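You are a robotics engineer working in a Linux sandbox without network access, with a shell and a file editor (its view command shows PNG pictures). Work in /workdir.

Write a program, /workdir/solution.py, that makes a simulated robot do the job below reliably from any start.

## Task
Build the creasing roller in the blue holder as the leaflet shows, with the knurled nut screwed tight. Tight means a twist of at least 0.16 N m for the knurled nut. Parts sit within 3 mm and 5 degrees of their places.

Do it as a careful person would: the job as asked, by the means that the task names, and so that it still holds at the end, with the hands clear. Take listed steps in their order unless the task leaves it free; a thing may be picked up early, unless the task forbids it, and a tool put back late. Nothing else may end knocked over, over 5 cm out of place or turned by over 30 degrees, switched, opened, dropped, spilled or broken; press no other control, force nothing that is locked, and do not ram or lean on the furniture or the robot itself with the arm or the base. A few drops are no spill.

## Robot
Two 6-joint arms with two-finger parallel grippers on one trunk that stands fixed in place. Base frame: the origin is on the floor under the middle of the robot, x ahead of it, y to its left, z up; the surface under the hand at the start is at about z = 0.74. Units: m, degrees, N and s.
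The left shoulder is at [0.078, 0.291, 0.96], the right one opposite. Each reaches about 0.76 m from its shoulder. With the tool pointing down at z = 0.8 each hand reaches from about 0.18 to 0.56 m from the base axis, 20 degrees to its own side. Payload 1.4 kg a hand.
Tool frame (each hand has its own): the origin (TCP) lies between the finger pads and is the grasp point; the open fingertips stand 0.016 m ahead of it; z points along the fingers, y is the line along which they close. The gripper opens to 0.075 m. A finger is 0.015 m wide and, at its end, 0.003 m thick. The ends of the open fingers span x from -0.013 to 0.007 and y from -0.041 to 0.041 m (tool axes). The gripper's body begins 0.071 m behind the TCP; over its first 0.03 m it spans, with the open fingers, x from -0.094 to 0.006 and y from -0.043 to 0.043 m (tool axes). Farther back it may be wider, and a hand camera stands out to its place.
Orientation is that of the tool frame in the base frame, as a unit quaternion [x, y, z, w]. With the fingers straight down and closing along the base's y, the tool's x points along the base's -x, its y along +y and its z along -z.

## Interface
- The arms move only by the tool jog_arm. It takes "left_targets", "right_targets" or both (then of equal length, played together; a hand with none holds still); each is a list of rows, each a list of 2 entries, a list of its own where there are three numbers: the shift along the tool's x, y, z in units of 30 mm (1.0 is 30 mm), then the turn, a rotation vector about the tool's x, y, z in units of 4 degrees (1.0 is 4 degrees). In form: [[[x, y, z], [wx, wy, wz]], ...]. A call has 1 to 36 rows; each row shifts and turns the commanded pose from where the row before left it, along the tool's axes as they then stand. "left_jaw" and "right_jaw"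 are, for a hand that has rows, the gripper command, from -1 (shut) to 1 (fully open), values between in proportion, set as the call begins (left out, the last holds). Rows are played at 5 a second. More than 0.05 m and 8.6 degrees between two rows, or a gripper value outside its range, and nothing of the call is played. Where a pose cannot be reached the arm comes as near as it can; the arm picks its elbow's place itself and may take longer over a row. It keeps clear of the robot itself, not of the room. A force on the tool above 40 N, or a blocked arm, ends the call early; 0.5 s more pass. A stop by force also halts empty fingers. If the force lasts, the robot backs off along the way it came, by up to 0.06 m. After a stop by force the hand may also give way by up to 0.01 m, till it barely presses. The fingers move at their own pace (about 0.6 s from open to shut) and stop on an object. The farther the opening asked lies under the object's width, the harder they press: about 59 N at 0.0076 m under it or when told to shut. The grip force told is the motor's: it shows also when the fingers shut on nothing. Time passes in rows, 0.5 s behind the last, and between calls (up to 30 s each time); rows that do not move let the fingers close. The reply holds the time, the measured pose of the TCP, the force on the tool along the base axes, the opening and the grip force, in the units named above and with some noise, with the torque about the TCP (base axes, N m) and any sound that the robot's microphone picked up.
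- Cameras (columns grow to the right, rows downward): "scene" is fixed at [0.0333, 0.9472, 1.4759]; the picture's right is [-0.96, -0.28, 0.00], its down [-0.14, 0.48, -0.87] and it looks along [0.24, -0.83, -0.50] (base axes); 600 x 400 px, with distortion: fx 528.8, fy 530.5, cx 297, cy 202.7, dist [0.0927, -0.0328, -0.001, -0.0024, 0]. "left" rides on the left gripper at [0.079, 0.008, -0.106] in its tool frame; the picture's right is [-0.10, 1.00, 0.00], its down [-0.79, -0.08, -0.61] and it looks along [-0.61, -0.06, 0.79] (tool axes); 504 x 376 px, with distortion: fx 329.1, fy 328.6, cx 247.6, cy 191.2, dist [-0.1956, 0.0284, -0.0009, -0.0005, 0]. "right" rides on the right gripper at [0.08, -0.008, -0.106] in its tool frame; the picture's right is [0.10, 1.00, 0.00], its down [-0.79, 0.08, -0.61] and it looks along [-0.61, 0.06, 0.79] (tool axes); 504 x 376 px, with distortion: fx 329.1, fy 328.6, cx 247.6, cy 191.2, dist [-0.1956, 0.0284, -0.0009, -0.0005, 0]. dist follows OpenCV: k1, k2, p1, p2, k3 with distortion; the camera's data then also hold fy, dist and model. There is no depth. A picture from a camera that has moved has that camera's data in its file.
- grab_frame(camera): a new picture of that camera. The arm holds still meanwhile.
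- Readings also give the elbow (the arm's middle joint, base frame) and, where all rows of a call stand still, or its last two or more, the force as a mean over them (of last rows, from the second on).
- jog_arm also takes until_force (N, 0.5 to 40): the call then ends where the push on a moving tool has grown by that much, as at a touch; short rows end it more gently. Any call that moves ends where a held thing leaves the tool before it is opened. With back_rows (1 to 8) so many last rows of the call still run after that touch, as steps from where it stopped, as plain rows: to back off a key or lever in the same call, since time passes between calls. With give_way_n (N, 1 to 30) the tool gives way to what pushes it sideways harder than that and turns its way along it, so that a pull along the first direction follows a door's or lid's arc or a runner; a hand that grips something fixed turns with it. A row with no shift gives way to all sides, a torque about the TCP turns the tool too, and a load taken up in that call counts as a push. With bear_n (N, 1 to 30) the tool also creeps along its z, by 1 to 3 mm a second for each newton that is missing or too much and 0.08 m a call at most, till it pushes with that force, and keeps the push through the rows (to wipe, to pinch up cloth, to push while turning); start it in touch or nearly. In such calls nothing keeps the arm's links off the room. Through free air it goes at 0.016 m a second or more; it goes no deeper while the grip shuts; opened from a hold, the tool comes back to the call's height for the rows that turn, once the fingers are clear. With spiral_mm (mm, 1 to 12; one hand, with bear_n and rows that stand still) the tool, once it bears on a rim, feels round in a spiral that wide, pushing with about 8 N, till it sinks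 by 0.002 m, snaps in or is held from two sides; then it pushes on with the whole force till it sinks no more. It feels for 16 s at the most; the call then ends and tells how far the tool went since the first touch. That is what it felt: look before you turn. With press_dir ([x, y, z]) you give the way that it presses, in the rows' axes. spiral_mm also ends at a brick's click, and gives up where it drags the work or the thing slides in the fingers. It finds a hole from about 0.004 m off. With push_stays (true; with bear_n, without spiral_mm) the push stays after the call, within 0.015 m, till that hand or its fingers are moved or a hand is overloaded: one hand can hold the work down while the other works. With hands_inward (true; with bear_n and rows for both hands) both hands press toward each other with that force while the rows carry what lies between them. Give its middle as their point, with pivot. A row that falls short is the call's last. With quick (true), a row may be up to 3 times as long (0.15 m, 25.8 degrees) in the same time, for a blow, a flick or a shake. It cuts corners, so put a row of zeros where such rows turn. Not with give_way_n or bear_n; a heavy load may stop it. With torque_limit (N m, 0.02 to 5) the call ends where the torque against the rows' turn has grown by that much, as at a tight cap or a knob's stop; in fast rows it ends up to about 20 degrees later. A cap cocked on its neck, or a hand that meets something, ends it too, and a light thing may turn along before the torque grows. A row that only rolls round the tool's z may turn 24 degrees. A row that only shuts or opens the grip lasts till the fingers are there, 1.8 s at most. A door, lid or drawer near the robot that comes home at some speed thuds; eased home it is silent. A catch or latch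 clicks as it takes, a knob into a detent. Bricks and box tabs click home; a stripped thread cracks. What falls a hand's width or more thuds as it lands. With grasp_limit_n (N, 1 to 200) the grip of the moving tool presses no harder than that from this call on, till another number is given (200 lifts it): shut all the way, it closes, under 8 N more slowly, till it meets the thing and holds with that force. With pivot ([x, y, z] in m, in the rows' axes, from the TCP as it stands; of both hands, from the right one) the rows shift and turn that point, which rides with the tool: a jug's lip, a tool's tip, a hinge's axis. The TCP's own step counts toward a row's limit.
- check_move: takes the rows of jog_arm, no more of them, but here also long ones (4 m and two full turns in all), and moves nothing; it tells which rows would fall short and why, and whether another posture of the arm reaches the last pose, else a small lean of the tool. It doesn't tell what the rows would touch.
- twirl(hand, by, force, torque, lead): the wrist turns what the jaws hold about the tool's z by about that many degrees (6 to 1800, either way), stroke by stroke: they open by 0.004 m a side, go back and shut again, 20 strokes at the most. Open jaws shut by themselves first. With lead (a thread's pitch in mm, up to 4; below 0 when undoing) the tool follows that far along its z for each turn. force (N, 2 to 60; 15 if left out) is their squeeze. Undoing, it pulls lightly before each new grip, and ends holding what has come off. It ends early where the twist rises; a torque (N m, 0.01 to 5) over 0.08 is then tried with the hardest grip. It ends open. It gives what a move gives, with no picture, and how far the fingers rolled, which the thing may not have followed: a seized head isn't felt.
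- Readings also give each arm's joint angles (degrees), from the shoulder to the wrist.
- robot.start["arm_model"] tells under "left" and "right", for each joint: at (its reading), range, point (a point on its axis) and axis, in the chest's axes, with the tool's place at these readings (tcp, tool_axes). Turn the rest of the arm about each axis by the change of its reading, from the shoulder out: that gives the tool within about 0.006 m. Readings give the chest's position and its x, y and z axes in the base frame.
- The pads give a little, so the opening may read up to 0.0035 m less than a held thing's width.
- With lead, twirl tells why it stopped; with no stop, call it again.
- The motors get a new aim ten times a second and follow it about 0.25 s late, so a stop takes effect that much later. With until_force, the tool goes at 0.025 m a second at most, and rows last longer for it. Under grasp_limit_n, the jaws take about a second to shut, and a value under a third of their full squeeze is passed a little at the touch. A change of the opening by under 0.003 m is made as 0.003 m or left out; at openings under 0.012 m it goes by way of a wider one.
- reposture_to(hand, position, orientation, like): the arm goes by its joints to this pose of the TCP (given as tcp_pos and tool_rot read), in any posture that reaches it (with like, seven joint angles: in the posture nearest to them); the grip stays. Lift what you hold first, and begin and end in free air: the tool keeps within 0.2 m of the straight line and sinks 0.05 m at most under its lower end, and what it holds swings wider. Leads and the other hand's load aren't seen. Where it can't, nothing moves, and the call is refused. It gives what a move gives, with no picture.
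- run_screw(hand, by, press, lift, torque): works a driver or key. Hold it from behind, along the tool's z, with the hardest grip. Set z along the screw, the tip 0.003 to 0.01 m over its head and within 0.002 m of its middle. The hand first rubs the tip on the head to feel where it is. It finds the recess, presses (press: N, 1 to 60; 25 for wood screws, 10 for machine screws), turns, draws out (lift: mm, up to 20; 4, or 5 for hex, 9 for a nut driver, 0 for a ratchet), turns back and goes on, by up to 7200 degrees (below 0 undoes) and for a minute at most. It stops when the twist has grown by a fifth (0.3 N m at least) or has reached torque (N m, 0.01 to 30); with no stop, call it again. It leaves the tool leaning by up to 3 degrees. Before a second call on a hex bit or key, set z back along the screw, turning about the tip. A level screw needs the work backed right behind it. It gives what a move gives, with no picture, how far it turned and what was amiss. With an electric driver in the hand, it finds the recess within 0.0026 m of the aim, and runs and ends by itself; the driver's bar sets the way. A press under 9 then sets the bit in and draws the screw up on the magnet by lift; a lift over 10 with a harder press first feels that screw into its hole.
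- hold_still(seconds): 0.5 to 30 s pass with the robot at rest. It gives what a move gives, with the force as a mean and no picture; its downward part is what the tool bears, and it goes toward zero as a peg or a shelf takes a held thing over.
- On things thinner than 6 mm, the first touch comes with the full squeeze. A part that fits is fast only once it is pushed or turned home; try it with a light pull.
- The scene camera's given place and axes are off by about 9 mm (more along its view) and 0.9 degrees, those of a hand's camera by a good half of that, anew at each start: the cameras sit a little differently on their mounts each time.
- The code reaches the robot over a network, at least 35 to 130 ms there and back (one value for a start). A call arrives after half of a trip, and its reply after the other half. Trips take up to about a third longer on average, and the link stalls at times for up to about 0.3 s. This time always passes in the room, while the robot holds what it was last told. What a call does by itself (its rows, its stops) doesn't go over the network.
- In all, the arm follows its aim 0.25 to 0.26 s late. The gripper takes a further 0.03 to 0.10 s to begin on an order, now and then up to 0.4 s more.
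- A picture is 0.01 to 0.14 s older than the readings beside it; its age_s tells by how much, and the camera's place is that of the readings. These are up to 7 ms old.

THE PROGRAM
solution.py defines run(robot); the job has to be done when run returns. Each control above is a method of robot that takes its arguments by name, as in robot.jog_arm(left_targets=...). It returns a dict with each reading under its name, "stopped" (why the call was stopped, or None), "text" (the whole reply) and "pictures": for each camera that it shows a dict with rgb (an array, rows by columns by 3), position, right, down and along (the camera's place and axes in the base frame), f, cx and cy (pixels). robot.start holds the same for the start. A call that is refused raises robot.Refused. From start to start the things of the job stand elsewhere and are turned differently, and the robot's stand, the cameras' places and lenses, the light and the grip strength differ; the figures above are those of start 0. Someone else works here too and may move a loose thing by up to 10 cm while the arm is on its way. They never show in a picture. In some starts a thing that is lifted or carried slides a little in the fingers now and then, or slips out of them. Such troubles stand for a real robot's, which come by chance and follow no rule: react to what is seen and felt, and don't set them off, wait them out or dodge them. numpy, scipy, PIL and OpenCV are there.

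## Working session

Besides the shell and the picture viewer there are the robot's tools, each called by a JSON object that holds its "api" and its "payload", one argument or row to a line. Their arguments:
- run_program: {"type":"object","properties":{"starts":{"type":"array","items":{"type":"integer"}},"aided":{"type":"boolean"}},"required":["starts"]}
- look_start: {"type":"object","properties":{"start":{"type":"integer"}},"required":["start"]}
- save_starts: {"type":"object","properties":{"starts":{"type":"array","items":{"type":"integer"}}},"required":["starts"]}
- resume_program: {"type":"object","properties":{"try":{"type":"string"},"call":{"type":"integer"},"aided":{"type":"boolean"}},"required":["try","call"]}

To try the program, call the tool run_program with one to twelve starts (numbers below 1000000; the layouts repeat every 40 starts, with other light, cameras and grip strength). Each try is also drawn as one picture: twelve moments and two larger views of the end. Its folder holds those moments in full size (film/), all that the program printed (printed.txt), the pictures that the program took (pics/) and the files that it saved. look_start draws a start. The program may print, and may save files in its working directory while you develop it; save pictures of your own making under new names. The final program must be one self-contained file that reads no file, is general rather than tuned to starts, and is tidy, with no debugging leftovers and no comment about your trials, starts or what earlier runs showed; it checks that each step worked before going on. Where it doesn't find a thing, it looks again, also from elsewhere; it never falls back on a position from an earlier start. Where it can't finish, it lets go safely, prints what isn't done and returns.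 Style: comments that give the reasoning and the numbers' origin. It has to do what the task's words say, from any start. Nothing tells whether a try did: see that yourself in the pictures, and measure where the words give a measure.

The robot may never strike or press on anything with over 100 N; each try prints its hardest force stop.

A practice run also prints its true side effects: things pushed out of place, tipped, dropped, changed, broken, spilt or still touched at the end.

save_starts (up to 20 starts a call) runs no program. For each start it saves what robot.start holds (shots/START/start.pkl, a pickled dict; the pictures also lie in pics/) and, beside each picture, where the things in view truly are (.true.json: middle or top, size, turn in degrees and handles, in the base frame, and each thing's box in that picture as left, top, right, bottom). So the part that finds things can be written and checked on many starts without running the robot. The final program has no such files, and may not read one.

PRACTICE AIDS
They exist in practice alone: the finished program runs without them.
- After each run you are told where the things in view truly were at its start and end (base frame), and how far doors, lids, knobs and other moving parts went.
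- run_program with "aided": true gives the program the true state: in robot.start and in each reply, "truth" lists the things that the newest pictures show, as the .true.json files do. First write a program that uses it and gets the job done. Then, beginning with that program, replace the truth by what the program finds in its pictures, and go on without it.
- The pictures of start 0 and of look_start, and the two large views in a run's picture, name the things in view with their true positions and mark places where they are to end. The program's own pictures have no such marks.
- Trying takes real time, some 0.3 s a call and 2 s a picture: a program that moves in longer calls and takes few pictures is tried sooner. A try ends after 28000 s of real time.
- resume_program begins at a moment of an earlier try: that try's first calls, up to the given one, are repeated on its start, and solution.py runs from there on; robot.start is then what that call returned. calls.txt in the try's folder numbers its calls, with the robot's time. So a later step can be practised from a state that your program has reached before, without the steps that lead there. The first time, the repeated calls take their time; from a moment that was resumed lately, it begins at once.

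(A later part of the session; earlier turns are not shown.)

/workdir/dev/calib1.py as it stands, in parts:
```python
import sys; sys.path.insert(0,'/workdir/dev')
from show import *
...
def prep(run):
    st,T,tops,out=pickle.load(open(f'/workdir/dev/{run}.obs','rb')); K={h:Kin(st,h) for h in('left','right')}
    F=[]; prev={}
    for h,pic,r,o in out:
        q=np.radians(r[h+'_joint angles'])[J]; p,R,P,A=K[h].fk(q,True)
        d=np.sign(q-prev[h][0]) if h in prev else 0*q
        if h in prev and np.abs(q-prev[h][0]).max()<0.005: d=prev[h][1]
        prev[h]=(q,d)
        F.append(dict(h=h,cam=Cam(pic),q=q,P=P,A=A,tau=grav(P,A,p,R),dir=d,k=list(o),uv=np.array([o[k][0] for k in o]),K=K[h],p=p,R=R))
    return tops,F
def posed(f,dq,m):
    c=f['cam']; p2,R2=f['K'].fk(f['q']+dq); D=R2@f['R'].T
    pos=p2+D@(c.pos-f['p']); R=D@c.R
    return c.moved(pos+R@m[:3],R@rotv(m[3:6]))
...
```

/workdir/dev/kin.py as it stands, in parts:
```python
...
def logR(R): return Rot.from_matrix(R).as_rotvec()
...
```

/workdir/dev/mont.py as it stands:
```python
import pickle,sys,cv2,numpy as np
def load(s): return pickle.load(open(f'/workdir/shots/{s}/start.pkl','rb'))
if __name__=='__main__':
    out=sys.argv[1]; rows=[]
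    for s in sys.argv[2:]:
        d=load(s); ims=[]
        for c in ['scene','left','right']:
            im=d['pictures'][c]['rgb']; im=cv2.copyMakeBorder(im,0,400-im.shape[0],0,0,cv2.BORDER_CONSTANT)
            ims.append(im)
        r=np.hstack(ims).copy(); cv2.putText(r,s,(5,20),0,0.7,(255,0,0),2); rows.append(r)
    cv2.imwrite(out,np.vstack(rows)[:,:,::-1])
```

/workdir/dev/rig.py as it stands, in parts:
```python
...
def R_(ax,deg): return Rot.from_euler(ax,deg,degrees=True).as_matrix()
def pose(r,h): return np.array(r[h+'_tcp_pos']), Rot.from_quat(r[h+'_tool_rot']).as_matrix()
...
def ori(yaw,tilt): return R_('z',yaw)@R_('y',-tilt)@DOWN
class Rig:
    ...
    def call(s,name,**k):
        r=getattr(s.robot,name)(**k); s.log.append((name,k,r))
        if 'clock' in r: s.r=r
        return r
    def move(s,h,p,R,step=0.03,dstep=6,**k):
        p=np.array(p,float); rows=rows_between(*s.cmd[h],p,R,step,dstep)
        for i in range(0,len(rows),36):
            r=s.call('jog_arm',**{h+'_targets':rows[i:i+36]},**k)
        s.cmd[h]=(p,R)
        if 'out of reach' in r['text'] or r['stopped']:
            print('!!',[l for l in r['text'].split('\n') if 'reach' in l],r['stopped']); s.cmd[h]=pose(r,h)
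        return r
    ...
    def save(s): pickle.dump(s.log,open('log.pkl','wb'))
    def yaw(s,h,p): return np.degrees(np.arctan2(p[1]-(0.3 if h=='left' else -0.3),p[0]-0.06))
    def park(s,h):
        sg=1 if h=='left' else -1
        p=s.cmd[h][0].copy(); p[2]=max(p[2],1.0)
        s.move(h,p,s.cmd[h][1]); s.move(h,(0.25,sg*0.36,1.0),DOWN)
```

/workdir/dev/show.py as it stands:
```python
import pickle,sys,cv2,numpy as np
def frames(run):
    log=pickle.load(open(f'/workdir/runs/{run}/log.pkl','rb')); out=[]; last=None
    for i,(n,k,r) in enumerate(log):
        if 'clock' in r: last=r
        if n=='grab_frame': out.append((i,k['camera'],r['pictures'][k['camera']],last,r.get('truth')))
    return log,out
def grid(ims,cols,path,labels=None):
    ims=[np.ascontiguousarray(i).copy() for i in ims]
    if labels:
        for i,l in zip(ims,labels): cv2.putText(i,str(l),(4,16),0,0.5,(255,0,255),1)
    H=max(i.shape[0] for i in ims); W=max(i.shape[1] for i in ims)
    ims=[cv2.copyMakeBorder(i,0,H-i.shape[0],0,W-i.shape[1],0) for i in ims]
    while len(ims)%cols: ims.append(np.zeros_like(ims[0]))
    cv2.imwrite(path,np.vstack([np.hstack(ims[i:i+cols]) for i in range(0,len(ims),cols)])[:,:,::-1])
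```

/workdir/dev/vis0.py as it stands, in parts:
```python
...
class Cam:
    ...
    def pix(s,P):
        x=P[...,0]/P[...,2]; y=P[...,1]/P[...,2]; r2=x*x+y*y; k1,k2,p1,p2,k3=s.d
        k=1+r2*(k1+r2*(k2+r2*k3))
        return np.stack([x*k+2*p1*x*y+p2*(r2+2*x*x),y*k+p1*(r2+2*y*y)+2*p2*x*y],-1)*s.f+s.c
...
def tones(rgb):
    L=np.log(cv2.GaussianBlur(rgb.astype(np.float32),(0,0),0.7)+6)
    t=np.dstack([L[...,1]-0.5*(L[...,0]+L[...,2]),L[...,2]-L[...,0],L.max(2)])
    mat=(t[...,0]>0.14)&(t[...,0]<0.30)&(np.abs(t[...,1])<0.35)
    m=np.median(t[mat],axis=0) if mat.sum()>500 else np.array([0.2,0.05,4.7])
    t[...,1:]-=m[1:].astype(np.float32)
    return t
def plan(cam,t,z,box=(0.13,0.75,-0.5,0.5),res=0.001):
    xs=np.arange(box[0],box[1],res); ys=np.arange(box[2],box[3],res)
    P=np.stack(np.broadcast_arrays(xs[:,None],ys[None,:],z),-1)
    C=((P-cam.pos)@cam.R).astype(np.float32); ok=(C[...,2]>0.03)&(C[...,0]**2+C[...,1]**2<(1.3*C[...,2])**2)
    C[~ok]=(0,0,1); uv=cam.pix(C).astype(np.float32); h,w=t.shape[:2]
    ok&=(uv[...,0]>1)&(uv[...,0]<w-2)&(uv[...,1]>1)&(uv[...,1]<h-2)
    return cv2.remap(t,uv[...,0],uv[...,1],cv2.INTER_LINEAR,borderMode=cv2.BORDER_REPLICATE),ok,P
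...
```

```bash
cd /workdir; cat > dev/calib2.py <<'E'
from calib1 import *
def skew(v): return np.array([[0,-v[2],v[1]],[v[2],0,-v[0]],[-v[1],v[0],0]])
def projJ(c,X):
    C=(X-c.pos)@c.R; uv=c.pix(C); D=np.stack([(c.pix(C+1e-6*e)-uv)/1e-6 for e in np.eye(3)],-1)@c.R.T
    return uv,D
def fit2(tops,F,basis,prior,sf=np.zeros(6),spx=0.12,verbose=True):
    n=len(tops); k=len(prior); x=np.zeros(2*(k+6)+2*n); pr=np.r_[prior,[0.004]*3,[0.01]*3]; pr=np.r_[pr,pr,[0.0003]*2*n]
    for it in range(8):
        H=np.diag(1/pr**2); g=-x/pr**2; L=tops.copy(); L[:,:2]+=x[2*(k+6):].reshape(n,2); E=[]; ll=0; Z=[]
        for f in F:
            o=0 if f['h']=='left' else k+6; B=basis(f); c=posed(f,B@x[o:o+k],x[o+k:o+k+6]); X=L[f['k']]
            uv,D=projJ(c,X); e=(f['uv']-uv).ravel()
            Jt=np.concatenate([-D,np.cross(D,(X-c.pos)[:,None])],2).reshape(-1,6)
            Jq=Jt@np.vstack([np.cross(f['A'],c.pos-f['P']).T,f['A'].T])
            Jx=np.zeros((len(e),len(x))); Jx[:,o:o+k]=Jq@B; Jx[:,o+k:o+k+3]=Jt[:,:3]@c.R; Jx[:,o+k+3:o+k+6]=Jt[:,3:]@c.R
            for i,kk in enumerate(f['k']): Jx[2*i:2*i+2,2*(k+6)+2*kk:2*(k+6)+2*kk+2]=D[i,:,:2]
            S=np.diag(f.get('var',np.ones(len(e)))*spx**2)+(Jq*sf**2)@Jq.T; W=np.linalg.inv(S)
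            z=(sf**2)*(Jq.T@W@e); e2=e-Jq@z; Z.append(z)
            if it>1: f['var']=1+(e2/(3*spx))**2
            H+=Jx.T@W@Jx; g+=Jx.T@W@e; E.append(e2); ll+=e@W@e+np.linalg.slogdet(S)[1]
        x+=np.linalg.solve(H,g)
    for f in F: f.pop('var')
    E=np.concatenate(E); ll+=np.linalg.slogdet(H)[1]+2*np.log(pr).sum()+((x/pr)**2).sum()
    print('rms',E.std().round(3),'med',np.median(abs(E)).round(3),'nll',round(ll),'frame sd',np.degrees(np.std(Z,axis=0)))
    sd=np.sqrt(np.diag(np.linalg.inv(H)))
    if verbose:
        for o in (0,k+6):
            print('   ',*[np.degrees(x[o+i:o+min(i+6,k)]) for i in range(0,k,6)],'mount',x[o+k:o+k+3]*1e3,np.degrees(x[o+k+3:o+k+6]))
        print('  sd',*[np.degrees(sd[i:min(i+6,k)]) for i in range(0,k,6)],'mount',sd[k:k+3]*1e3,np.degrees(sd[k+3:k+6]))
    return x,np.array(Z)
if __name__=='__main__':
  for run in sys.argv[1:]:
    tops,F=prep(run); print(run); I=np.eye(6); r=np.radians
    fit2(tops,F,lambda f:I,[0.03]*6,r([0.1,0.1,0.1,0.1,0.1,0.1]))
    fit2(tops,F,lambda f:np.hstack([I,np.diag(f['tau'])]),[0.03]*6+[0.002]*3+[0.02]*3,r([0.1]*6))
    for s in (0.0,0.02,0.05):
        fit2(tops,F,lambda f:np.hstack([I,np.diag(f['tau']),np.diag(f['dir'])]),[0.03]*6+[0.002]*3+[0.02]*3+[0.003]*6,r([s]*6),verbose=s==0.02)
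E
cd dev; time python3 calib2.py 005_start8 005_start5 005_start27
```

```text
005_start8
rms 0.074 med 0.042 nll -982 frame sd [0.09 0.11 0.1  0.06 0.09 0.07]
    [-0.53  0.51  0.73  0.51 -0.43  3.77] mount [-3.25  1.53 -5.58] [ 0.19  0.25 -0.11]
    [-0.09  1.26 -1.78  3.29  2.43 -0.24] mount [ 1.69 -1.2   4.68] [-0.07  0.27 -0.07]
  sd [0.04 0.08 0.13 0.11 0.06 0.52] mount [1.17 0.41 0.51] [0.04 0.32 0.41]
rms 0.062 med 0.037 nll -1146 frame sd [0.09 0.07 0.06 0.06 0.09 0.07]
    [-0.61 -0.31  0.24  0.82 -0.49  3.66] [ 0.    0.07  0.04  0.41  0.82 -0.  ] mount [-3.42 -0.46 -2.89] [ 0.14  0.28 -0.13]
    [-0.11  2.65 -2.61  2.72  2.4  -0.41] [ 0.   -0.17  0.24 -0.54 -2.09 -0.  ] mount [2.27 0.89 1.49] [0.05 0.14 0.01]
  sd [0.04 0.16 0.59 0.14 0.06 0.52] [0.11 0.01 0.1  0.16 0.52 1.15] mount [1.17 0.54 0.64] [0.08 0.32 0.41]
rms 0.663 med 0.312 nll 1534 frame sd [0. 0. 0. 0. 0. 0.]
rms 0.162 med 0.082 nll 46 frame sd [0.05 0.02 0.03 0.03 0.04 0.02]
    [-0.77 -0.19  0.05  0.64 -0.91  4.17] [ 0.    0.07  0.14  0.09  1.17 -0.  ] [-0.05 -0.   -0.    0.02 -0.01  0.04] mount [-2.28  1.57 -6.67] [0.03 0.06 0.6 ]
    [-0.    2.54 -4.5   3.64  2.29 -0.2 ] [ 0.   -0.13  0.44 -0.23 -0.57  0.  ] [-0.15 -0.01  0.01 -0.06 -0.11 -0.08] mount [ 2.22 -1.14  2.02] [-0.16  0.05 -0.15]
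  sd [0.03 0.1  0.43 0.08 0.03 0.5 ] [0.11 0.01 0.08 0.1  0.19 1.15] [0.01 0.01 0.02 0.01 0.01 0.01] mount [1.12 0.36 0.46] [0.03 0.3  0.39]
rms 0.089 med 0.049 nll -1071 frame sd [0.06 0.04 0.04 0.04 0.07 0.04]
005_start5
rms 0.061 med 0.032 nll -1301 frame sd [0.09 0.08 0.06 0.05 0.05 0.06]
    [-0.6   0.35  0.33  0.64 -0.41  1.69] mount [-6.29  2.23  5.55] [0.4  0.12 0.11]
    [-0.14 -0.2   1.13 -0.68  0.02  1.71] mount [-0.3  -0.11  0.29] [-0.42  0.39  0.5 ]
  sd [0.04 0.08 0.12 0.1  0.06 0.52] mount [1.11 0.38 0.52] [0.04 0.32 0.41]
rms 0.057 med 0.032 nll -1338 frame sd [0.09 0.06 0.05 0.04 0.05 0.06]
    [-0.59  0.04  0.14  0.7  -0.4   1.67] [ 0.    0.03  0.02  0.06 -0.07 -0.  ] mount [-6.36  2.02  5.73] [0.43 0.14 0.08]
    [-0.17 -1.03  1.3  -0.44 -0.02  1.7 ] [ 0.    0.08 -0.12  0.78  0.1  -0.  ] mount [-0.22 -2.05  2.37] [-0.36  0.4   0.46]
  sd [0.04 0.17 0.58 0.13 0.06 0.52] [0.11 0.01 0.1  0.16 0.5  1.15] mount [1.11 0.45 0.62] [0.08 0.32 0.41]
rms 0.551 med 0.27 nll 892 frame sd [0. 0. 0. 0. 0. 0.]
rms 0.131 med 0.065 nll -772 frame sd [0.04 0.02 0.03 0.02 0.03 0.02]
    [-0.81  0.2  -0.36  0.84 -0.74  1.88] [ 0.    0.04  0.07  0.23  0.68 -0.  ] [-0.12 -0.01  0.    0.03 -0.05 -0.01] mount [-6.28  2.14  5.38] [0.37 0.09 0.46]
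    [-0.38 -0.71  2.8  -0.22 -0.36  1.47] [ 0.    0.07 -0.44  0.75  0.62 -0.  ] [-0.11 -0.01  0.03 -0.02 -0.07 -0.04] mount [-0.03 -1.93  2.08] [-0.5   0.37  0.3 ]
  sd [0.03 0.1  0.39 0.07 0.03 0.49] [0.11 0.01 0.07 0.09 0.19 1.15] [0.01 0.01 0.01 0.01 0.01 0.01] mount [1.04 0.3  0.42] [0.03 0.3  0.39]
rms 0.072 med 0.041 nll -1439 frame sd [0.05 0.04 0.04 0.03 0.04 0.04]
005_start27
rms 0.059 med 0.037 nll -1018 frame sd [0.11 0.06 0.04 0.04 0.05 0.06]
    [-0.26  0.06  0.1   0.07 -0.53 -2.84] mount [ 2.46 -1.25  9.69] [-0.19  0.22  0.39]
    [ 0.29  0.14  0.75 -1.61 -1.2  -1.29] mount [2.02 0.   1.45] [-0.29  0.13 -0.07]
  sd [0.06 0.09 0.17 0.16 0.08 0.53] mount [1.1  0.56 0.58] [0.05 0.32 0.41]
rms 0.057 med 0.036 nll -1030 frame sd [0.11 0.05 0.03 0.03 0.05 0.06]
    [-0.24  0.16 -0.69  0.11 -0.53 -2.81] [ 0.   -0.01  0.14  0.04 -0.   -0.  ] mount [ 2.46 -1.33  9.58] [-0.2   0.23  0.4 ]
    [ 0.29 -0.68  0.79 -1.49 -1.18 -1.32] [ 0.    0.08 -0.06  0.48 -0.19 -0.  ] mount [ 2.1  -1.48  2.79] [-0.22  0.13 -0.05]
  sd [0.06 0.14 0.57 0.2  0.08 0.53] [0.11 0.01 0.1  0.18 0.59 1.15] mount [1.1  0.71 0.76] [0.08 0.32 0.41]
rms 0.324 med 0.17 nll -346 frame sd [0. 0. 0. 0. 0. 0.]
rms 0.12 med 0.06 nll -1161 frame sd [0.03 0.01 0.01 0.01 0.02 0.01]
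    [-0.35  0.41 -1.41  0.15 -0.54 -2.84] [ 0.    0.01  0.23  0.05  0.41 -0.  ] [-0.13 -0.04 -0.01 -0.   -0.04 -0.02] mount [ 2.53 -0.51  8.61] [-0.2   0.14  0.35]
    [-0.04 -0.56  0.85 -1.38 -1.53 -2.22] [ 0.    0.08 -0.08  0.44  1.29 -0.  ] [-0.12 -0.02 -0.02 -0.   -0.05  0.01] mount [ 3.77 -0.27  2.96] [-0.4  -0.25  0.36]
  sd [0.04 0.09 0.42 0.11 0.03 0.5 ] [0.11 0.01 0.08 0.1  0.21 1.15] [0.01 0.01 0.01 0.01 0.01 0.01] mount [1.05 0.4  0.46] [0.04 0.31 0.4 ]
rms 0.074 med 0.041 nll -1257 frame sd [0.05 0.02 0.02 0.01 0.03 0.03]
real	0m9.687s
user	0m9.283s
sys	0m0.347s
```

```bash
cd /workdir; cat > dev/holder0.py <<'E'
from calib2 import *
from scipy.optimize import least_squares
run='005_start5'
tops,F=prep(run); I=np.eye(6); r=np.radians
basis=lambda f:np.hstack([I,np.diag(f['tau']),np.diag(f['dir'])])
x,Z=fit2(tops,F,basis,[0.03]*6+[0.002]*3+[0.02]*3+[0.003]*6,r([0.06]*6),verbose=False)
cams=[]
for f,z in zip(F,Z):
    o=0 if f['h']=='left' else 24
    cams.append(posed(f,basis(f)@x[o:o+18]+z,x[o+18:o+24]))
pickle.dump(cams,open('cams5.pkl','wb'))
# median rectified images at several heights around the holder
ims=[]
for z in (0.746,0.752,0.765,0.77,0.774,0.778):
    st=[]
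    for c in cams[:36]+cams[42:78]:
        im,ok,P=plan(c,c.rgb.astype(np.float32),z,(0.325,0.445,-0.06,0.06),0.00025); im[~ok]=np.nan; st.append(im)
    ims.append(np.nanmedian(st,axis=0).clip(0,127).astype(np.uint8)*2)
grid(ims,3,'/workdir/v/a.png',(0.746,0.752,0.765,0.77,0.774,0.778))
E
cd dev; python3 holder0.py; cd ..
cat > solution.py <<'E'
import sys
sys.path.insert(0,'/workdir/dev')
from rig import *
np.set_printoptions(precision=2,suppress=True,linewidth=170)
def run(robot):
    g=Rig(robot)
    try:
        g.park('left'); h='right'
        p0=np.array([0.42,-0.08,0.93]); R=ori(g.yaw(h,p0),20)
        def rep(tag):
            p,Q=pose(g.r,h); print(tag,'cmd',(g.cmd[h][0]-p0)*1e3,'got',(p-p0)*1e3,'rot',np.degrees(logR(Q@R.T)),'F',g.r[h+'_wrist_force'],g.r[h+'_ft_torque'],g.r['clock'])
        g.move(h,p0,R); rep('arrive')
        for i in range(2): g.call('hold_still',seconds=1.0); rep('hold')
        U=R_('z',g.yaw(h,p0))
        for ax in range(3):
            for d in [1,2,3,4,5,6,5,4,3,2,1,0,-1,-2,0]:
                g.move(h,p0+U[:,ax]*d*1e-3,R); 
                p,Q=pose(g.r,h); print(ax,d,U.T@(p-p0)*1e3,'rot',U.T@np.degrees(logR(Q@R.T)),'F',U.T@g.r[h+'_wrist_force'],g.r[h+'_joint angles'])
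        for i in range(12):
            d=np.random.default_rng(i).normal(size=3); d*=0.02/np.linalg.norm(d)
            g.move(h,p0+d,R); g.move(h,p0,R,step=0.005 if i%2 else 0.03); p,Q=pose(g.r,h); print('from',U.T@d*1e3,U.T@(p-p0)*1e3,'rot',U.T@np.degrees(logR(Q@R.T)),'F',U.T@g.r[h+'_wrist_force'])
    finally: g.save()
E
```

```text
rms 0.067 med 0.038 nll -1449 frame sd [0.05 0.05 0.04 0.04 0.04 0.05]
```

{"api": "run_program", "payload": {
  "starts": [5]
}}

```text
start 5: the program ran to its end; ended at 70 s after 74 calls; force stops 0; side effects: none; picture: runs/007_start5/film.png
truly, at the start (base frame, m): steel spindle middle [0.446, 0.118, 0.824], turned -102.0 degrees; feed wheel middle [0.306, 0.103, 0.749], turned 17.0 degrees; short spacer middle [0.249, -0.113, 0.748], turned 116.0 degrees; creasing wheel middle [0.423, -0.178, 0.747], turned 145.0 degrees; long spacer middle [0.435, -0.073, 0.756], turned 11.0 degrees; creasing wheel middle [0.243, 0.018, 0.747], turned 16.0 degrees; steel collar middle [0.448, 0.041, 0.746], turned -17.0 degrees; knurled nut middle [0.493, -0.203, 0.747], turned -92.0 degrees; spindle block middle [0.446, 0.118, 0.755], turned -102.0 degrees; gusset envelope right flap middle [0.349, 0.381, 0.741], turned to -0.0 degrees (shut 90.0, open 0.0); gusset envelope right gusset middle [0.349, 0.41, 0.741], turned to -0.0 degrees (shut 90.0, open 0.0); leaflet middle [0.688, -0.008, 0.873], turned -85.0 degrees
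truly, at the end (base frame, m): steel spindle middle [0.446, 0.118, 0.824], turned -102.0 degrees; feed wheel middle [0.306, 0.103, 0.749], turned 17.0 degrees; short spacer middle [0.249, -0.113, 0.748], turned 116.0 degrees; creasing wheel middle [0.423, -0.178, 0.747], turned 145.0 degrees; long spacer middle [0.435, -0.073, 0.756], turned 11.0 degrees; creasing wheel middle [0.243, 0.018, 0.747], turned 16.0 degrees; steel collar middle [0.448, 0.041, 0.746], turned -17.0 degrees; knurled nut middle [0.493, -0.203, 0.747], turned -92.0 degrees; spindle block middle [0.446, 0.118, 0.755], turned -102.0 degrees; gusset envelope right flap middle [0.349, 0.381, 0.741], turned to -0.0 degrees (shut 90.0, open 0.0); gusset envelope right gusset middle [0.349, 0.41, 0.741], turned to -0.0 degrees (shut 90.0, open 0.0); leaflet middle [0.688, -0.008, 0.873], turned -85.0 degrees; gusset envelope bottom flap middle [0.233, 0.5, 0.741], turned to 0.0 degrees (shut 90.0, open 0.0); gusset envelope bottom gusset middle [0.281, 0.5, 0.741], turned to 0.0 degrees (shut 90.0, open 0.0); gusset envelope middle [0.349, 0.5, 0.741], turned -90.0 degrees; gusset envelope top gusset middle [0.419, 0.5, 0.741], turned to 0.0 degrees (shut 90.0, open 0.0)
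truly, parts that move: gusset envelope right flap turns from 90 (shut) to 0 (open) degrees: -0 at the start, -0 to -0 on the way, -0 at the end; gusset envelope right gusset turns from 90 (shut) to 0 (open) degrees: -0 at the start, -0 to -0 on the way, -0 at the end; gusset envelope bottom flap turns from 90 (shut) to 0 (open) degrees: 0 at the start, 0 to 0 on the way, 0 at the end; gusset envelope bottom gusset turns from 90 (shut) to 0 (open) degrees: 0 at the start, 0 to 0 on the way, 0 at the end; gusset envelope top gusset turns from 90 (shut) to 0 (open) degrees: 0 at the start, 0 to 0 on the way, 0 at the end; gusset envelope top flap turns from 90 (shut) to 0 (open) degrees: 0 at the start, 0 to 0 on the way, 0 at the end; gusset envelope left gusset turns from 90 (shut) to 0 (open) degrees: -0 at the start, -0 to -0 on the way, -0 at the end
.26 -0.18] F [-0.54 -1.08  0.  ] [31.5, 24.8, 0.0, 85.3, 50.2, 90.5, 0.1]
2 4 [-0.33 -0.15  2.9 ] rot [-0.41  0.25 -0.04] F [ 3.58 -0.66  1.7 ] [31.6, 24.8, 0.0, 84.9, 50.5, 90.5, 0.1]
2 5 [-0.54 -0.49  3.  ] rot [-0.38  0.26 -0.18] F [-0.02 -0.81 -2.4 ] [31.5, 24.8, 0.0, 84.8, 50.7, 90.5, 0.1]
2 6 [-0.57 -0.36  2.7 ] rot [-0.38  0.26 -0.18] F [-0.43  0.26 -0.2 ] [31.5, 24.8, 0.0, 84.8, 50.7, 90.5, 0.1]
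2 5 [-0.57 -0.36  2.7 ] rot [-0.38  0.26 -0.18] F [-0.5  -0.63 -0.7 ] [31.5, 24.8, 0.0, 84.8, 50.7, 90.5, 0.1]
2 4 [-0.23 -0.56  2.9 ] rot [-0.39  0.25 -0.15] F [-0.33 -0.15 -0.4 ] [31.5, 24.8, 0.0, 84.8, 50.6, 90.5, 0.1]
2 3 [ 0.15 -0.91  3.  ] rot [-0.31  0.11 -0.14] F [2.47 0.01 1.9 ] [31.5, 24.8, 0.0, 84.8, 50.6, 90.5, 0.1]
2 2 [ 0.38 -1.29  2.3 ] rot [-0.34 -0.   -0.14] F [ 1.69 -0.68  1.  ] [31.4, 24.8, 0.0, 85.0, 50.3, 90.4, 0.1]
2 1 [ 0.42 -0.84  2.2 ] rot [-0.34 -0.   -0.14] F [0.6  0.22 0.1 ] [31.5, 24.8, 0.0, 84.9, 50.3, 90.5, 0.1]
2 0 [-0.68 -1.11 -0.4 ] rot [-0.41  0.16 -0.19] F [1.46 0.28 0.5 ] [31.4, 24.8, 0.0, 85.5, 49.9, 90.5, 0.1]
2 -1 [-0.57 -0.94 -0.5 ] rot [-0.41  0.16 -0.19] F [-0.92  0.21 -0.3 ] [31.5, 24.8, 0.0, 85.5, 49.9, 90.5, 0.1]
2 -2 [ 0.32 -1.01 -0.3 ] rot [-0.34 -0.   -0.14] F [ 0.17 -0.1   0.4 ] [31.5, 24.8, 0.0, 85.5, 49.7, 90.5, 0.1]
2 0 [ 0.23 -0.96  0.  ] rot [-0.34 -0.   -0.14] F [ 1.23 -0.28  0.2 ] [31.5, 24.8, 0.0, 85.5, 49.7, 90.5, 0.1]
from [ 1.15 -5.35 19.24] [ 0.41 -2.01  2.3 ] rot [-0.34 -0.   -0.14] F [ 2.14 -0.14  2.6 ]
from [15.22 10.96  6.95] [-0.46  0.4  -1.3 ] rot [-0.33  0.37 -0.28] F [1.46 0.28 0.6 ]
from [ -3.21 -15.73 -11.93] [-1.45 -0.64 -2.7 ] rot [-0.08  0.16  0.02] F [-2.28  0.1  -1.3 ]
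from [  2.48 -19.68   2.54] [-0.26 -0.43 -1.5 ] rot [-0.05  0.27  0.02] F [ 1.83 -0.07  0.8 ]
from [-7.21  2.13 18.53] [1.16 1.52 2.8 ] rot [ 0.03 -0.34 -0.08] F [-0.15  0.33  0.  ]
from [-17.54  -9.08  -3.17] [-0.71 -0.39  1.  ] rot [-0.06 -0.2   0.02] F [-1.37 -0.33  0.1 ]
from [ 11.11   5.89 -15.55] [ 1.45  0.64 -0.8 ] rot [-0.23 -0.03 -0.12] F [4.12 1.   0.5 ]
from [  7.74  12.54 -13.52] [ 1.22  0.08 -2.1 ] rot [-0.39  0.15 -0.3 ] F [ 2.33 -0.02  0.5 ]
from [-16.9   -1.81 -10.55] [-0.35 -0.96  0.6 ] rot [-0.4  -0.22 -0.15] F [-4.72 -0.05 -0.8 ]
from [ -6.02   6.74 -17.84] [0.13 0.98 0.1 ] rot [-0.27 -0.26 -0.24] F [-1.56  0.13 -0.6 ]
from [-17.2   -0.56 -10.19] [-0.29  0.29  0.8 ] rot [-0.4  -0.22 -0.15] F [-4.11  0.75 -1.5 ]
from [ 8.07 12.48 13.38] [ 1.08  0.04 -2.8 ] rot [-0.41  0.51 -0.3 ] F [2.13 0.81 1.3 ]
```

```bash
cd /workdir; cat runs/007_start5/printed.txt
```

```text
arrive cmd [0. 0. 0.] got [-0.5 -0.1  1.5] rot [-0.4  -0.07 -0.4 ] F [-1.9, -1.2, -0.2] [-0.02, 0.0, -0.06] 5.1
hold cmd [0. 0. 0.] got [-0.5 -0.2  1.6] rot [-0.35 -0.18 -0.52] F [-0.8, -0.9, -1.0] [-0.01, 0.0, 0.01] 6.7
hold cmd [0. 0. 0.] got [-0.4 -0.2  1.6] rot [-0.35 -0.18 -0.52] F [-1.1, -0.8, -0.8] [-0.01, 0.0, -0.06] 8.3
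0 1 [-0.5  -0.63  1.5 ] rot [-0.36  0.14 -0.51] F [-1.3  -0.02 -0.1 ] [31.5, 24.7, 0.0, 85.4, 50.0, 90.5, 0.4]
0 2 [ 1.21 -0.51  1.1 ] rot [-0.39  0.03 -0.52] F [-2.63 -0.85  0.  ] [31.5, 25.0, 0.0, 84.9, 50.1, 90.6, 0.4]
0 3 [ 1.21 -0.51  1.2 ] rot [-0.39  0.03 -0.52] F [-1.15 -0.35  0.5 ] [31.5, 25.0, 0.0, 84.9, 50.0, 90.6, 0.4]
0 4 [ 3.38 -0.42  0.9 ] rot [-0.33 -0.1  -0.4 ] F [-0.7   0.19 -0.3 ] [31.6, 25.4, 0.0, 84.5, 50.1, 90.6, 0.3]
0 5 [ 4.2  -0.22  1.7 ] rot [-0.33 -0.1  -0.4 ] F [-2.29  0.46 -0.5 ] [31.6, 25.5, 0.0, 84.1, 50.2, 90.6, 0.3]
0 6 [ 5.3  -0.54  1.7 ] rot [-0.36 -0.23 -0.37] F [-0.97 -0.82 -0.4 ] [31.5, 25.7, 0.0, 83.9, 50.2, 90.6, 0.3]
0 5 [5.3  0.04 2.  ] rot [-0.38 -0.23 -0.26] F [ 3.45 -0.11  0.7 ] [31.6, 25.7, 0.0, 83.9, 50.2, 90.6, 0.3]
0 4 [ 5.18 -0.35  1.7 ] rot [-0.36 -0.23 -0.37] F [ 0.21  0.92 -0.2 ] [31.6, 25.7, 0.0, 83.9, 50.2, 90.6, 0.3]
0 3 [ 3.58 -0.66 -1.  ] rot [-0.38  0.14 -0.4 ] F [0.14 0.03 0.5 ] [31.5, 25.7, 0.0, 84.4, 50.0, 90.5, 0.3]
0 2 [ 3.25 -0.82 -1.  ] rot [-0.38  0.14 -0.4 ] F [5.13 0.73 1.4 ] [31.5, 25.6, 0.0, 84.5, 50.0, 90.5, 0.3]
0 1 [ 1.13 -0.46 -2.2 ] rot [-0.42  0.39 -0.41] F [ 1.2  -0.15  0.1 ] [31.5, 25.4, 0.0, 85.1, 49.9, 90.5, 0.3]
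0 0 [-0.01 -1.17 -1.9 ] rot [-0.42  0.39 -0.41] F [ 1.69 -0.68  0.6 ] [31.5, 25.2, 0.0, 85.4, 49.8, 90.5, 0.3]
0 -1 [-0.9  -1.09 -2.5 ] rot [-0.42  0.39 -0.41] F [ 0.92 -0.21  0.1 ] [31.5, 25.0, 0.0, 85.8, 49.6, 90.5, 0.3]
0 -2 [-1.48 -0.5  -2.3 ] rot [-0.47  0.29 -0.31] F [ 2.39  0.65 -0.1 ] [31.6, 24.8, 0.0, 86.0, 49.5, 90.6, 0.3]
0 0 [-0.37 -0.6  -1.2 ] rot [-0.38  0.14 -0.4 ] F [-1.47  0.08 -0.7 ] [31.5, 24.9, 0.0, 85.7, 49.6, 90.5, 0.3]
1 1 [-0.22  0.02 -1.  ] rot [-0.5   0.18 -0.31] F [-0.72  0.55 -1.2 ] [31.6, 24.8, 0.0, 85.7, 49.6, 90.6, 0.3]
1 2 [-0.1   0.41 -1.1 ] rot [-0.5   0.18 -0.31] F [-0.17  0.69  0.2 ] [31.7, 24.8, 0.0, 85.7, 49.6, 90.6, 0.3]
1 3 [-0.27  1.1  -0.8 ] rot [-0.42  0.14 -0.16] F [ 0.59 -0.95  1.1 ] [31.8, 24.8, 0.0, 85.6, 49.6, 90.6, 0.3]
1 4 [-0.26  2.27 -0.3 ] rot [-0.33  0.11 -0.03] F [-0.93 -0.95 -0.8 ] [31.9, 24.8, 0.0, 85.5, 49.7, 90.6, 0.4]
1 5 [-0.15  4.55 -0.3 ] rot [-0.33  0.11 -0.03] F [-1.53 -0.    0.1 ] [32.2, 24.8, 0.0, 85.5, 49.7, 90.6, 0.7]
1 6 [-0.12  4.41 -0.3 ] rot [-0.33  0.11 -0.03] F [-0.76 -0.47  0.8 ] [32.2, 24.8, 0.0, 85.5, 49.7, 90.6, 0.7]
1 5 [0.93 4.59 1.2 ] rot [-0.28 -0.14 -0.02] F [ 2.38 -0.52  0.6 ] [32.2, 24.8, 0.0, 85.2, 49.9, 90.6, 0.7]
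1 4 [0.72 3.66 1.1 ] rot [-0.23 -0.03 -0.12] F [0.19 0.12 0.3 ] [32.1, 24.8, 0.0, 85.2, 49.9, 90.6, 0.6]
1 3 [0.79 2.45 1.1 ] rot [-0.32 -0.01 -0.25] F [-0.05  0.5   0.2 ] [31.9, 24.8, 0.0, 85.2, 49.9, 90.5, 0.6]
1 2 [0.72 2.14 1.2 ] rot [-0.32 -0.01 -0.25] F [2.37 1.01 0.8 ] [31.9, 24.8, 0.0, 85.2, 49.9, 90.5, 0.5]
1 1 [0.63 1.02 0.9 ] rot [-0.32 -0.01 -0.25] F [0.21 0.34 0.5 ] [31.7, 24.8, 0.0, 85.3, 49.9, 90.5, 0.4]
1 0 [0.24 0.2  0.9 ] rot [-0.32 -0.01 -0.25] F [ 1.36  0.11 -0.5 ] [31.6, 24.8, 0.0, 85.3, 49.9, 90.5, 0.3]
1 -1 [ 0.53 -0.67  0.8 ] rot [-0.32 -0.01 -0.25] F [ 0.78 -0.83  0.1 ] [31.5, 24.8, 0.0, 85.3, 49.9, 90.5, 0.2]
1 -2 [ 0.31 -2.18  0.7 ] rot [-0.32 -0.01 -0.25] F [0.74 0.83 0.3 ] [31.3, 24.8, 0.0, 85.3, 49.9, 90.4, 0.0]
1 0 [-0.46 -0.18 -0.3 ] rot [-0.55  0.17 -0.07] F [ 2.09 -0.81  1.2 ] [31.6, 24.8, 0.0, 85.5, 49.8, 90.5, 0.1]
2 1 [-0.45 -0.55 -0.3 ] rot [-0.38  0.26 -0.18] F [ 0.35  0.37 -1.5 ] [31.5, 24.8, 0.0, 85.5, 49.9, 90.5, 0.1]
2 2 [-0.73 -0.61 -0.1 ] rot [-0.38  0.26 -0.18] F [-0.37  0.35 -1.1 ] [31.5, 24.8, 0.0, 85.4, 50.0, 90.5, 0.1]
2 3 [-1.17 -0.57  0.4 ] rot [-0.38  0.26 -0.18] F [-0.54 -1.08  0.  ] [31.5, 24.8, 0.0, 85.3, 50.2, 90.5, 0.1]
2 4 [-0.33 -0.15  2.9 ] rot [-0.41  0.25 -0.04] F [ 3.58 -0.66  1.7 ] [31.6, 24.8, 0.0, 84.9, 50.5, 90.5, 0.1]
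2 5 [-0.54 -0.49  3.  ] rot [-0.38  0.26 -0.18] F [-0.02 -0.81 -2.4 ] [31.5, 24.8, 0.0, 84.8, 50.7, 90.5, 0.1]
2 6 [-0.57 -0.36  2.7 ] rot [-0.38  0.26 -0.18] F [-0.43  0.26 -0.2 ] [31.5, 24.8, 0.0, 84.8, 50.7, 90.5, 0.1]
2 5 [-0.57 -0.36  2.7 ] rot [-0.38  0.26 -0.18] F [-0.5  -0.63 -0.7 ] [31.5, 24.8, 0.0, 84.8, 50.7, 90.5, 0.1]
2 4 [-0.23 -0.56  2.9 ] rot [-0.39  0.25 -0.15] F [-0.33 -0.15 -0.4 ] [31.5, 24.8, 0.0, 84.8, 50.6, 90.5, 0.1]
2 3 [ 0.15 -0.91  3.  ] rot [-0.31  0.11 -0.14] F [2.47 0.01 1.9 ] [31.5, 24.8, 0.0, 84.8, 50.6, 90.5, 0.1]
2 2 [ 0.38 -1.29  2.3 ] rot [-0.34 -0.   -0.14] F [ 1.69 -0.68  1.  ] [31.4, 24.8, 0.0, 85.0, 50.3, 90.4, 0.1]
2 1 [ 0.42 -0.84  2.2 ] rot [-0.34 -0.   -0.14] F [0.6  0.22 0.1 ] [31.5, 24.8, 0.0, 84.9, 50.3, 90.5, 0.1]
2 0 [-0.68 -1.11 -0.4 ] rot [-0.41  0.16 -0.19] F [1.46 0.28 0.5 ] [31.4, 24.8, 0.0, 85.5, 49.9, 90.5, 0.1]
2 -1 [-0.57 -0.94 -0.5 ] rot [-0.41  0.16 -0.19] F [-0.92  0.21 -0.3 ] [31.5, 24.8, 0.0, 85.5, 49.9, 90.5, 0.1]
2 -2 [ 0.32 -1.01 -0.3 ] rot [-0.34 -0.   -0.14] F [ 0.17 -0.1   0.4 ] [31.5, 24.8, 0.0, 85.5, 49.7, 90.5, 0.1]
2 0 [ 0.23 -0.96  0.  ] rot [-0.34 -0.   -0.14] F [ 1.23 -0.28  0.2 ] [31.5, 24.8, 0.0, 85.5, 49.7, 90.5, 0.1]
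from [ 1.15 -5.35 19.24] [ 0.41 -2.01  2.3 ] rot [-0.34 -0.   -0.14] F [ 2.14 -0.14  2.6 ]
from [15.22 10.96  6.95] [-0.46  0.4  -1.3 ] rot [-0.33  0.37 -0.28] F [1.46 0.28 0.6 ]
from [ -3.21 -15.73 -11.93] [-1.45 -0.64 -2.7 ] rot [-0.08  0.16  0.02] F [-2.28  0.1  -1.3 ]
from [  2.48 -19.68   2.54] [-0.26 -0.43 -1.5 ] rot [-0.05  0.27  0.02] F [ 1.83 -0.07  0.8 ]
from [-7.21  2.13 18.53] [1.16 1.52 2.8 ] rot [ 0.03 -0.34 -0.08] F [-0.15  0.33  0.  ]
from [-17.54  -9.08  -3.17] [-0.71 -0.39  1.  ] rot [-0.06 -0.2   0.02] F [-1.37 -0.33  0.1 ]
from [ 11.11   5.89 -15.55] [ 1.45  0.64 -0.8 ] rot [-0.23 -0.03 -0.12] F [4.12 1.   0.5 ]
from [  7.74  12.54 -13.52] [ 1.22  0.08 -2.1 ] rot [-0.39  0.15 -0.3 ] F [ 2.33 -0.02  0.5 ]
from [-16.9   -1.81 -10.55] [-0.35 -0.96  0.6 ] rot [-0.4  -0.22 -0.15] F [-4.72 -0.05 -0.8 ]
from [ -6.02   6.74 -17.84] [0.13 0.98 0.1 ] rot [-0.27 -0.26 -0.24] F [-1.56  0.13 -0.6 ]
from [-17.2   -0.56 -10.19] [-0.29  0.29  0.8 ] rot [-0.4  -0.22 -0.15] F [-4.11  0.75 -1.5 ]
from [ 8.07 12.48 13.38] [ 1.08  0.04 -2.8 ] rot [-0.41  0.51 -0.3 ] F [2.13 0.81 1.3 ]
```

View /workdir/v/a.png

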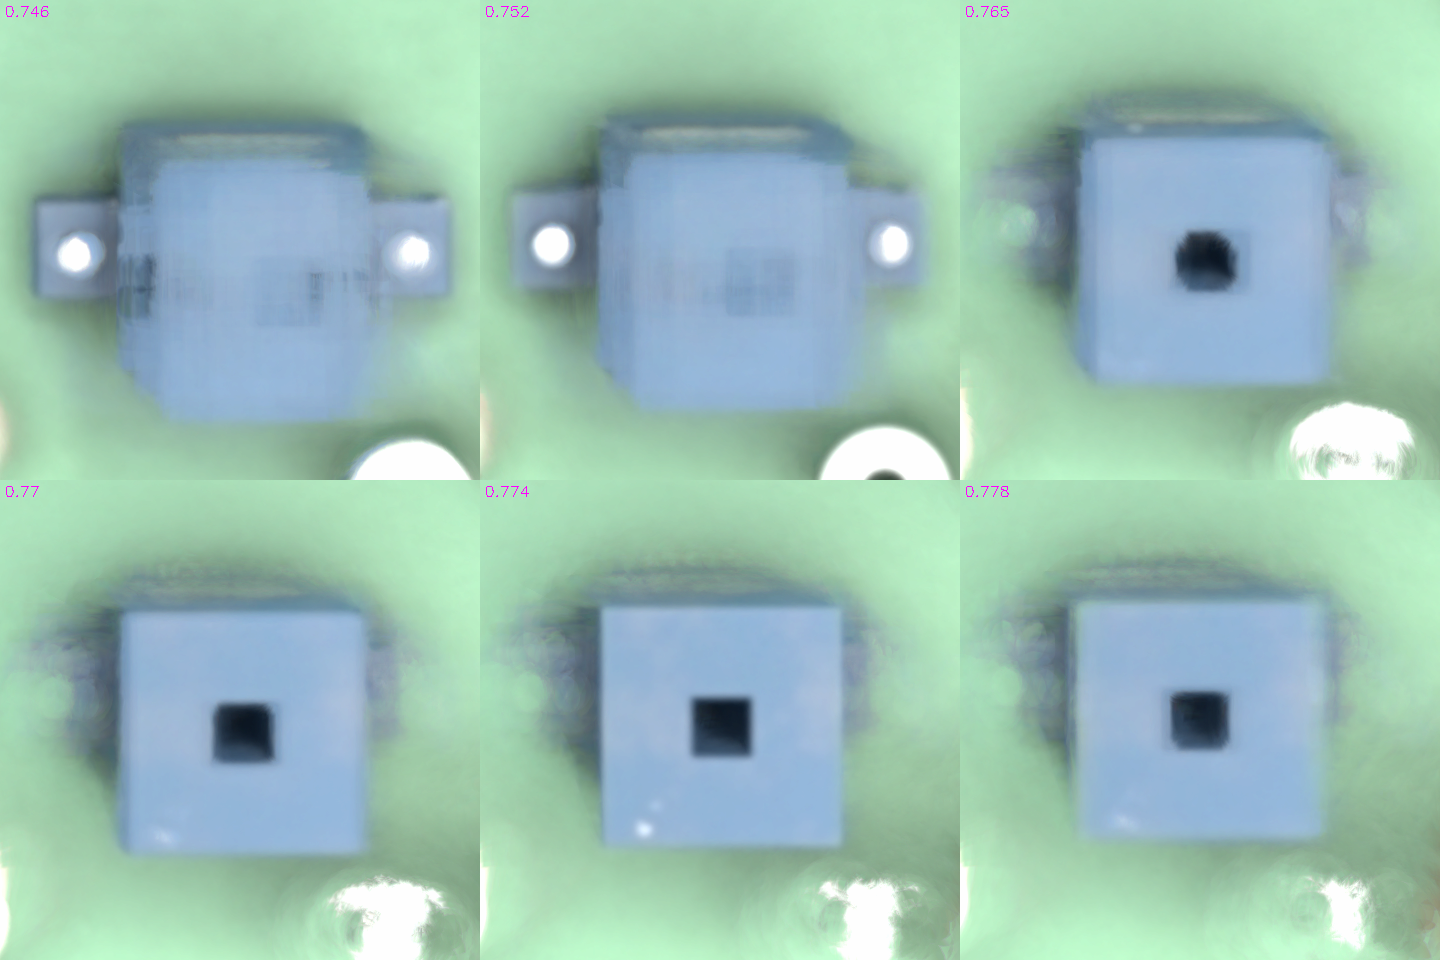

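```bash
cd /workdir; cat > dev/lay.py <<'E'
import sys; sys.path.insert(0,'/workdir/dev')
from show import *
from vis0 import *
from mont import load
import json
L={}
for s in range(40):
    d=load(s); th={}
    for c in ['scene','left','right']:
        for t in json.load(open(f'/workdir/shots/{s}/pics/000_{c}.true.json'))['things']:
            if 'size' in t: th[(t['name'],tuple(t['centre']))]=t
    est=[]
    for c in ['scene','left','right']:
        cam=Cam(d['pictures'][c]); im,ok,P=plan(cam,tones(cam.rgb),0.768,(0.25,0.62,-0.25,0.25),0.002)
        m=(ok&(im[...,1]>0.3)&(im[...,0]<0.12)).astype(np.uint8); m=cv2.morphologyEx(m,cv2.MORPH_OPEN,np.ones((5,5)))
        lab,n=ndi.label(m)
        if n:
            a=ndi.sum(m,lab,range(1,n+1)); k=a.argmax()
            if 800<a[k]<2600: est.append(P[lab==k+1].mean(0)[:2])
    h=np.median(est,axis=0) if est else None
    L[s]=dict(things=list(th.values()),holder=h)
    if h is not None: print(s,h.round(3),len(est),'dist L %.3f R %.3f'%(np.hypot(h[0]-0.06,h[1]-0.3),np.hypot(h[0]-0.06,h[1]+0.3)),[ (t['yaw']) for t in th.values() if t['name']=='steel spindle'])
    else: print(s,None)
pickle.dump(L,open('/workdir/dev/layouts.pkl','wb'))
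ims=[]
for s,(x0,y0) in ((7,(170,0)),(23,(230,0)),(35,(230,0)),(4,(250,0))):
    ims.append(cv2.resize(load(s)['pictures']['scene']['rgb'][y0:y0+290,x0:x0+300],None,fx=2.5,fy=2.5,interpolation=cv2.INTER_CUBIC))
grid([np.clip(255*(i/255.)**0.6,0,255).astype(np.uint8) for i in ims],2,'/workdir/v/a.png')
E
python3 dev/lay.py
```

```text
0 [ 0.419 -0.024] 1 dist L 0.484 R 0.453 [-103.0]
1 None
2 None
3 [ 0.375 -0.025] 1 dist L 0.453 R 0.418 [-75.0]
4 None
5 None
6 None
7 None
8 None
9 [ 0.402 -0.008] 1 dist L 0.460 R 0.450 [-66.0]
10 None
11 [0.436 0.132] 1 dist L 0.412 R 0.573 [-99.0]
12 [0.386 0.021] 1 dist L 0.429 R 0.457 [-96.0]
13 None
14 None
15 [0.486 0.074] 1 dist L 0.482 R 0.567 [-102.0]
16 None
17 [0.465 0.036] 1 dist L 0.483 R 0.526 [-89.0]
18 None
19 None
20 [ 0.497 -0.051] 1 dist L 0.560 R 0.503 [-128.0]
21 None
22 None
23 None
24 None
25 None
26 None
27 None
28 None
29 None
30 None
31 [0.45  0.008] 1 dist L 0.487 R 0.497 [-108.0]
32 None
33 None
34 None
35 [ 0.445 -0.072] 1 dist L 0.535 R 0.447 [-63.0]
36 [ 0.436 -0.107] 1 dist L 0.554 R 0.423 [-53.0]
37 None
38 None
39 None
```

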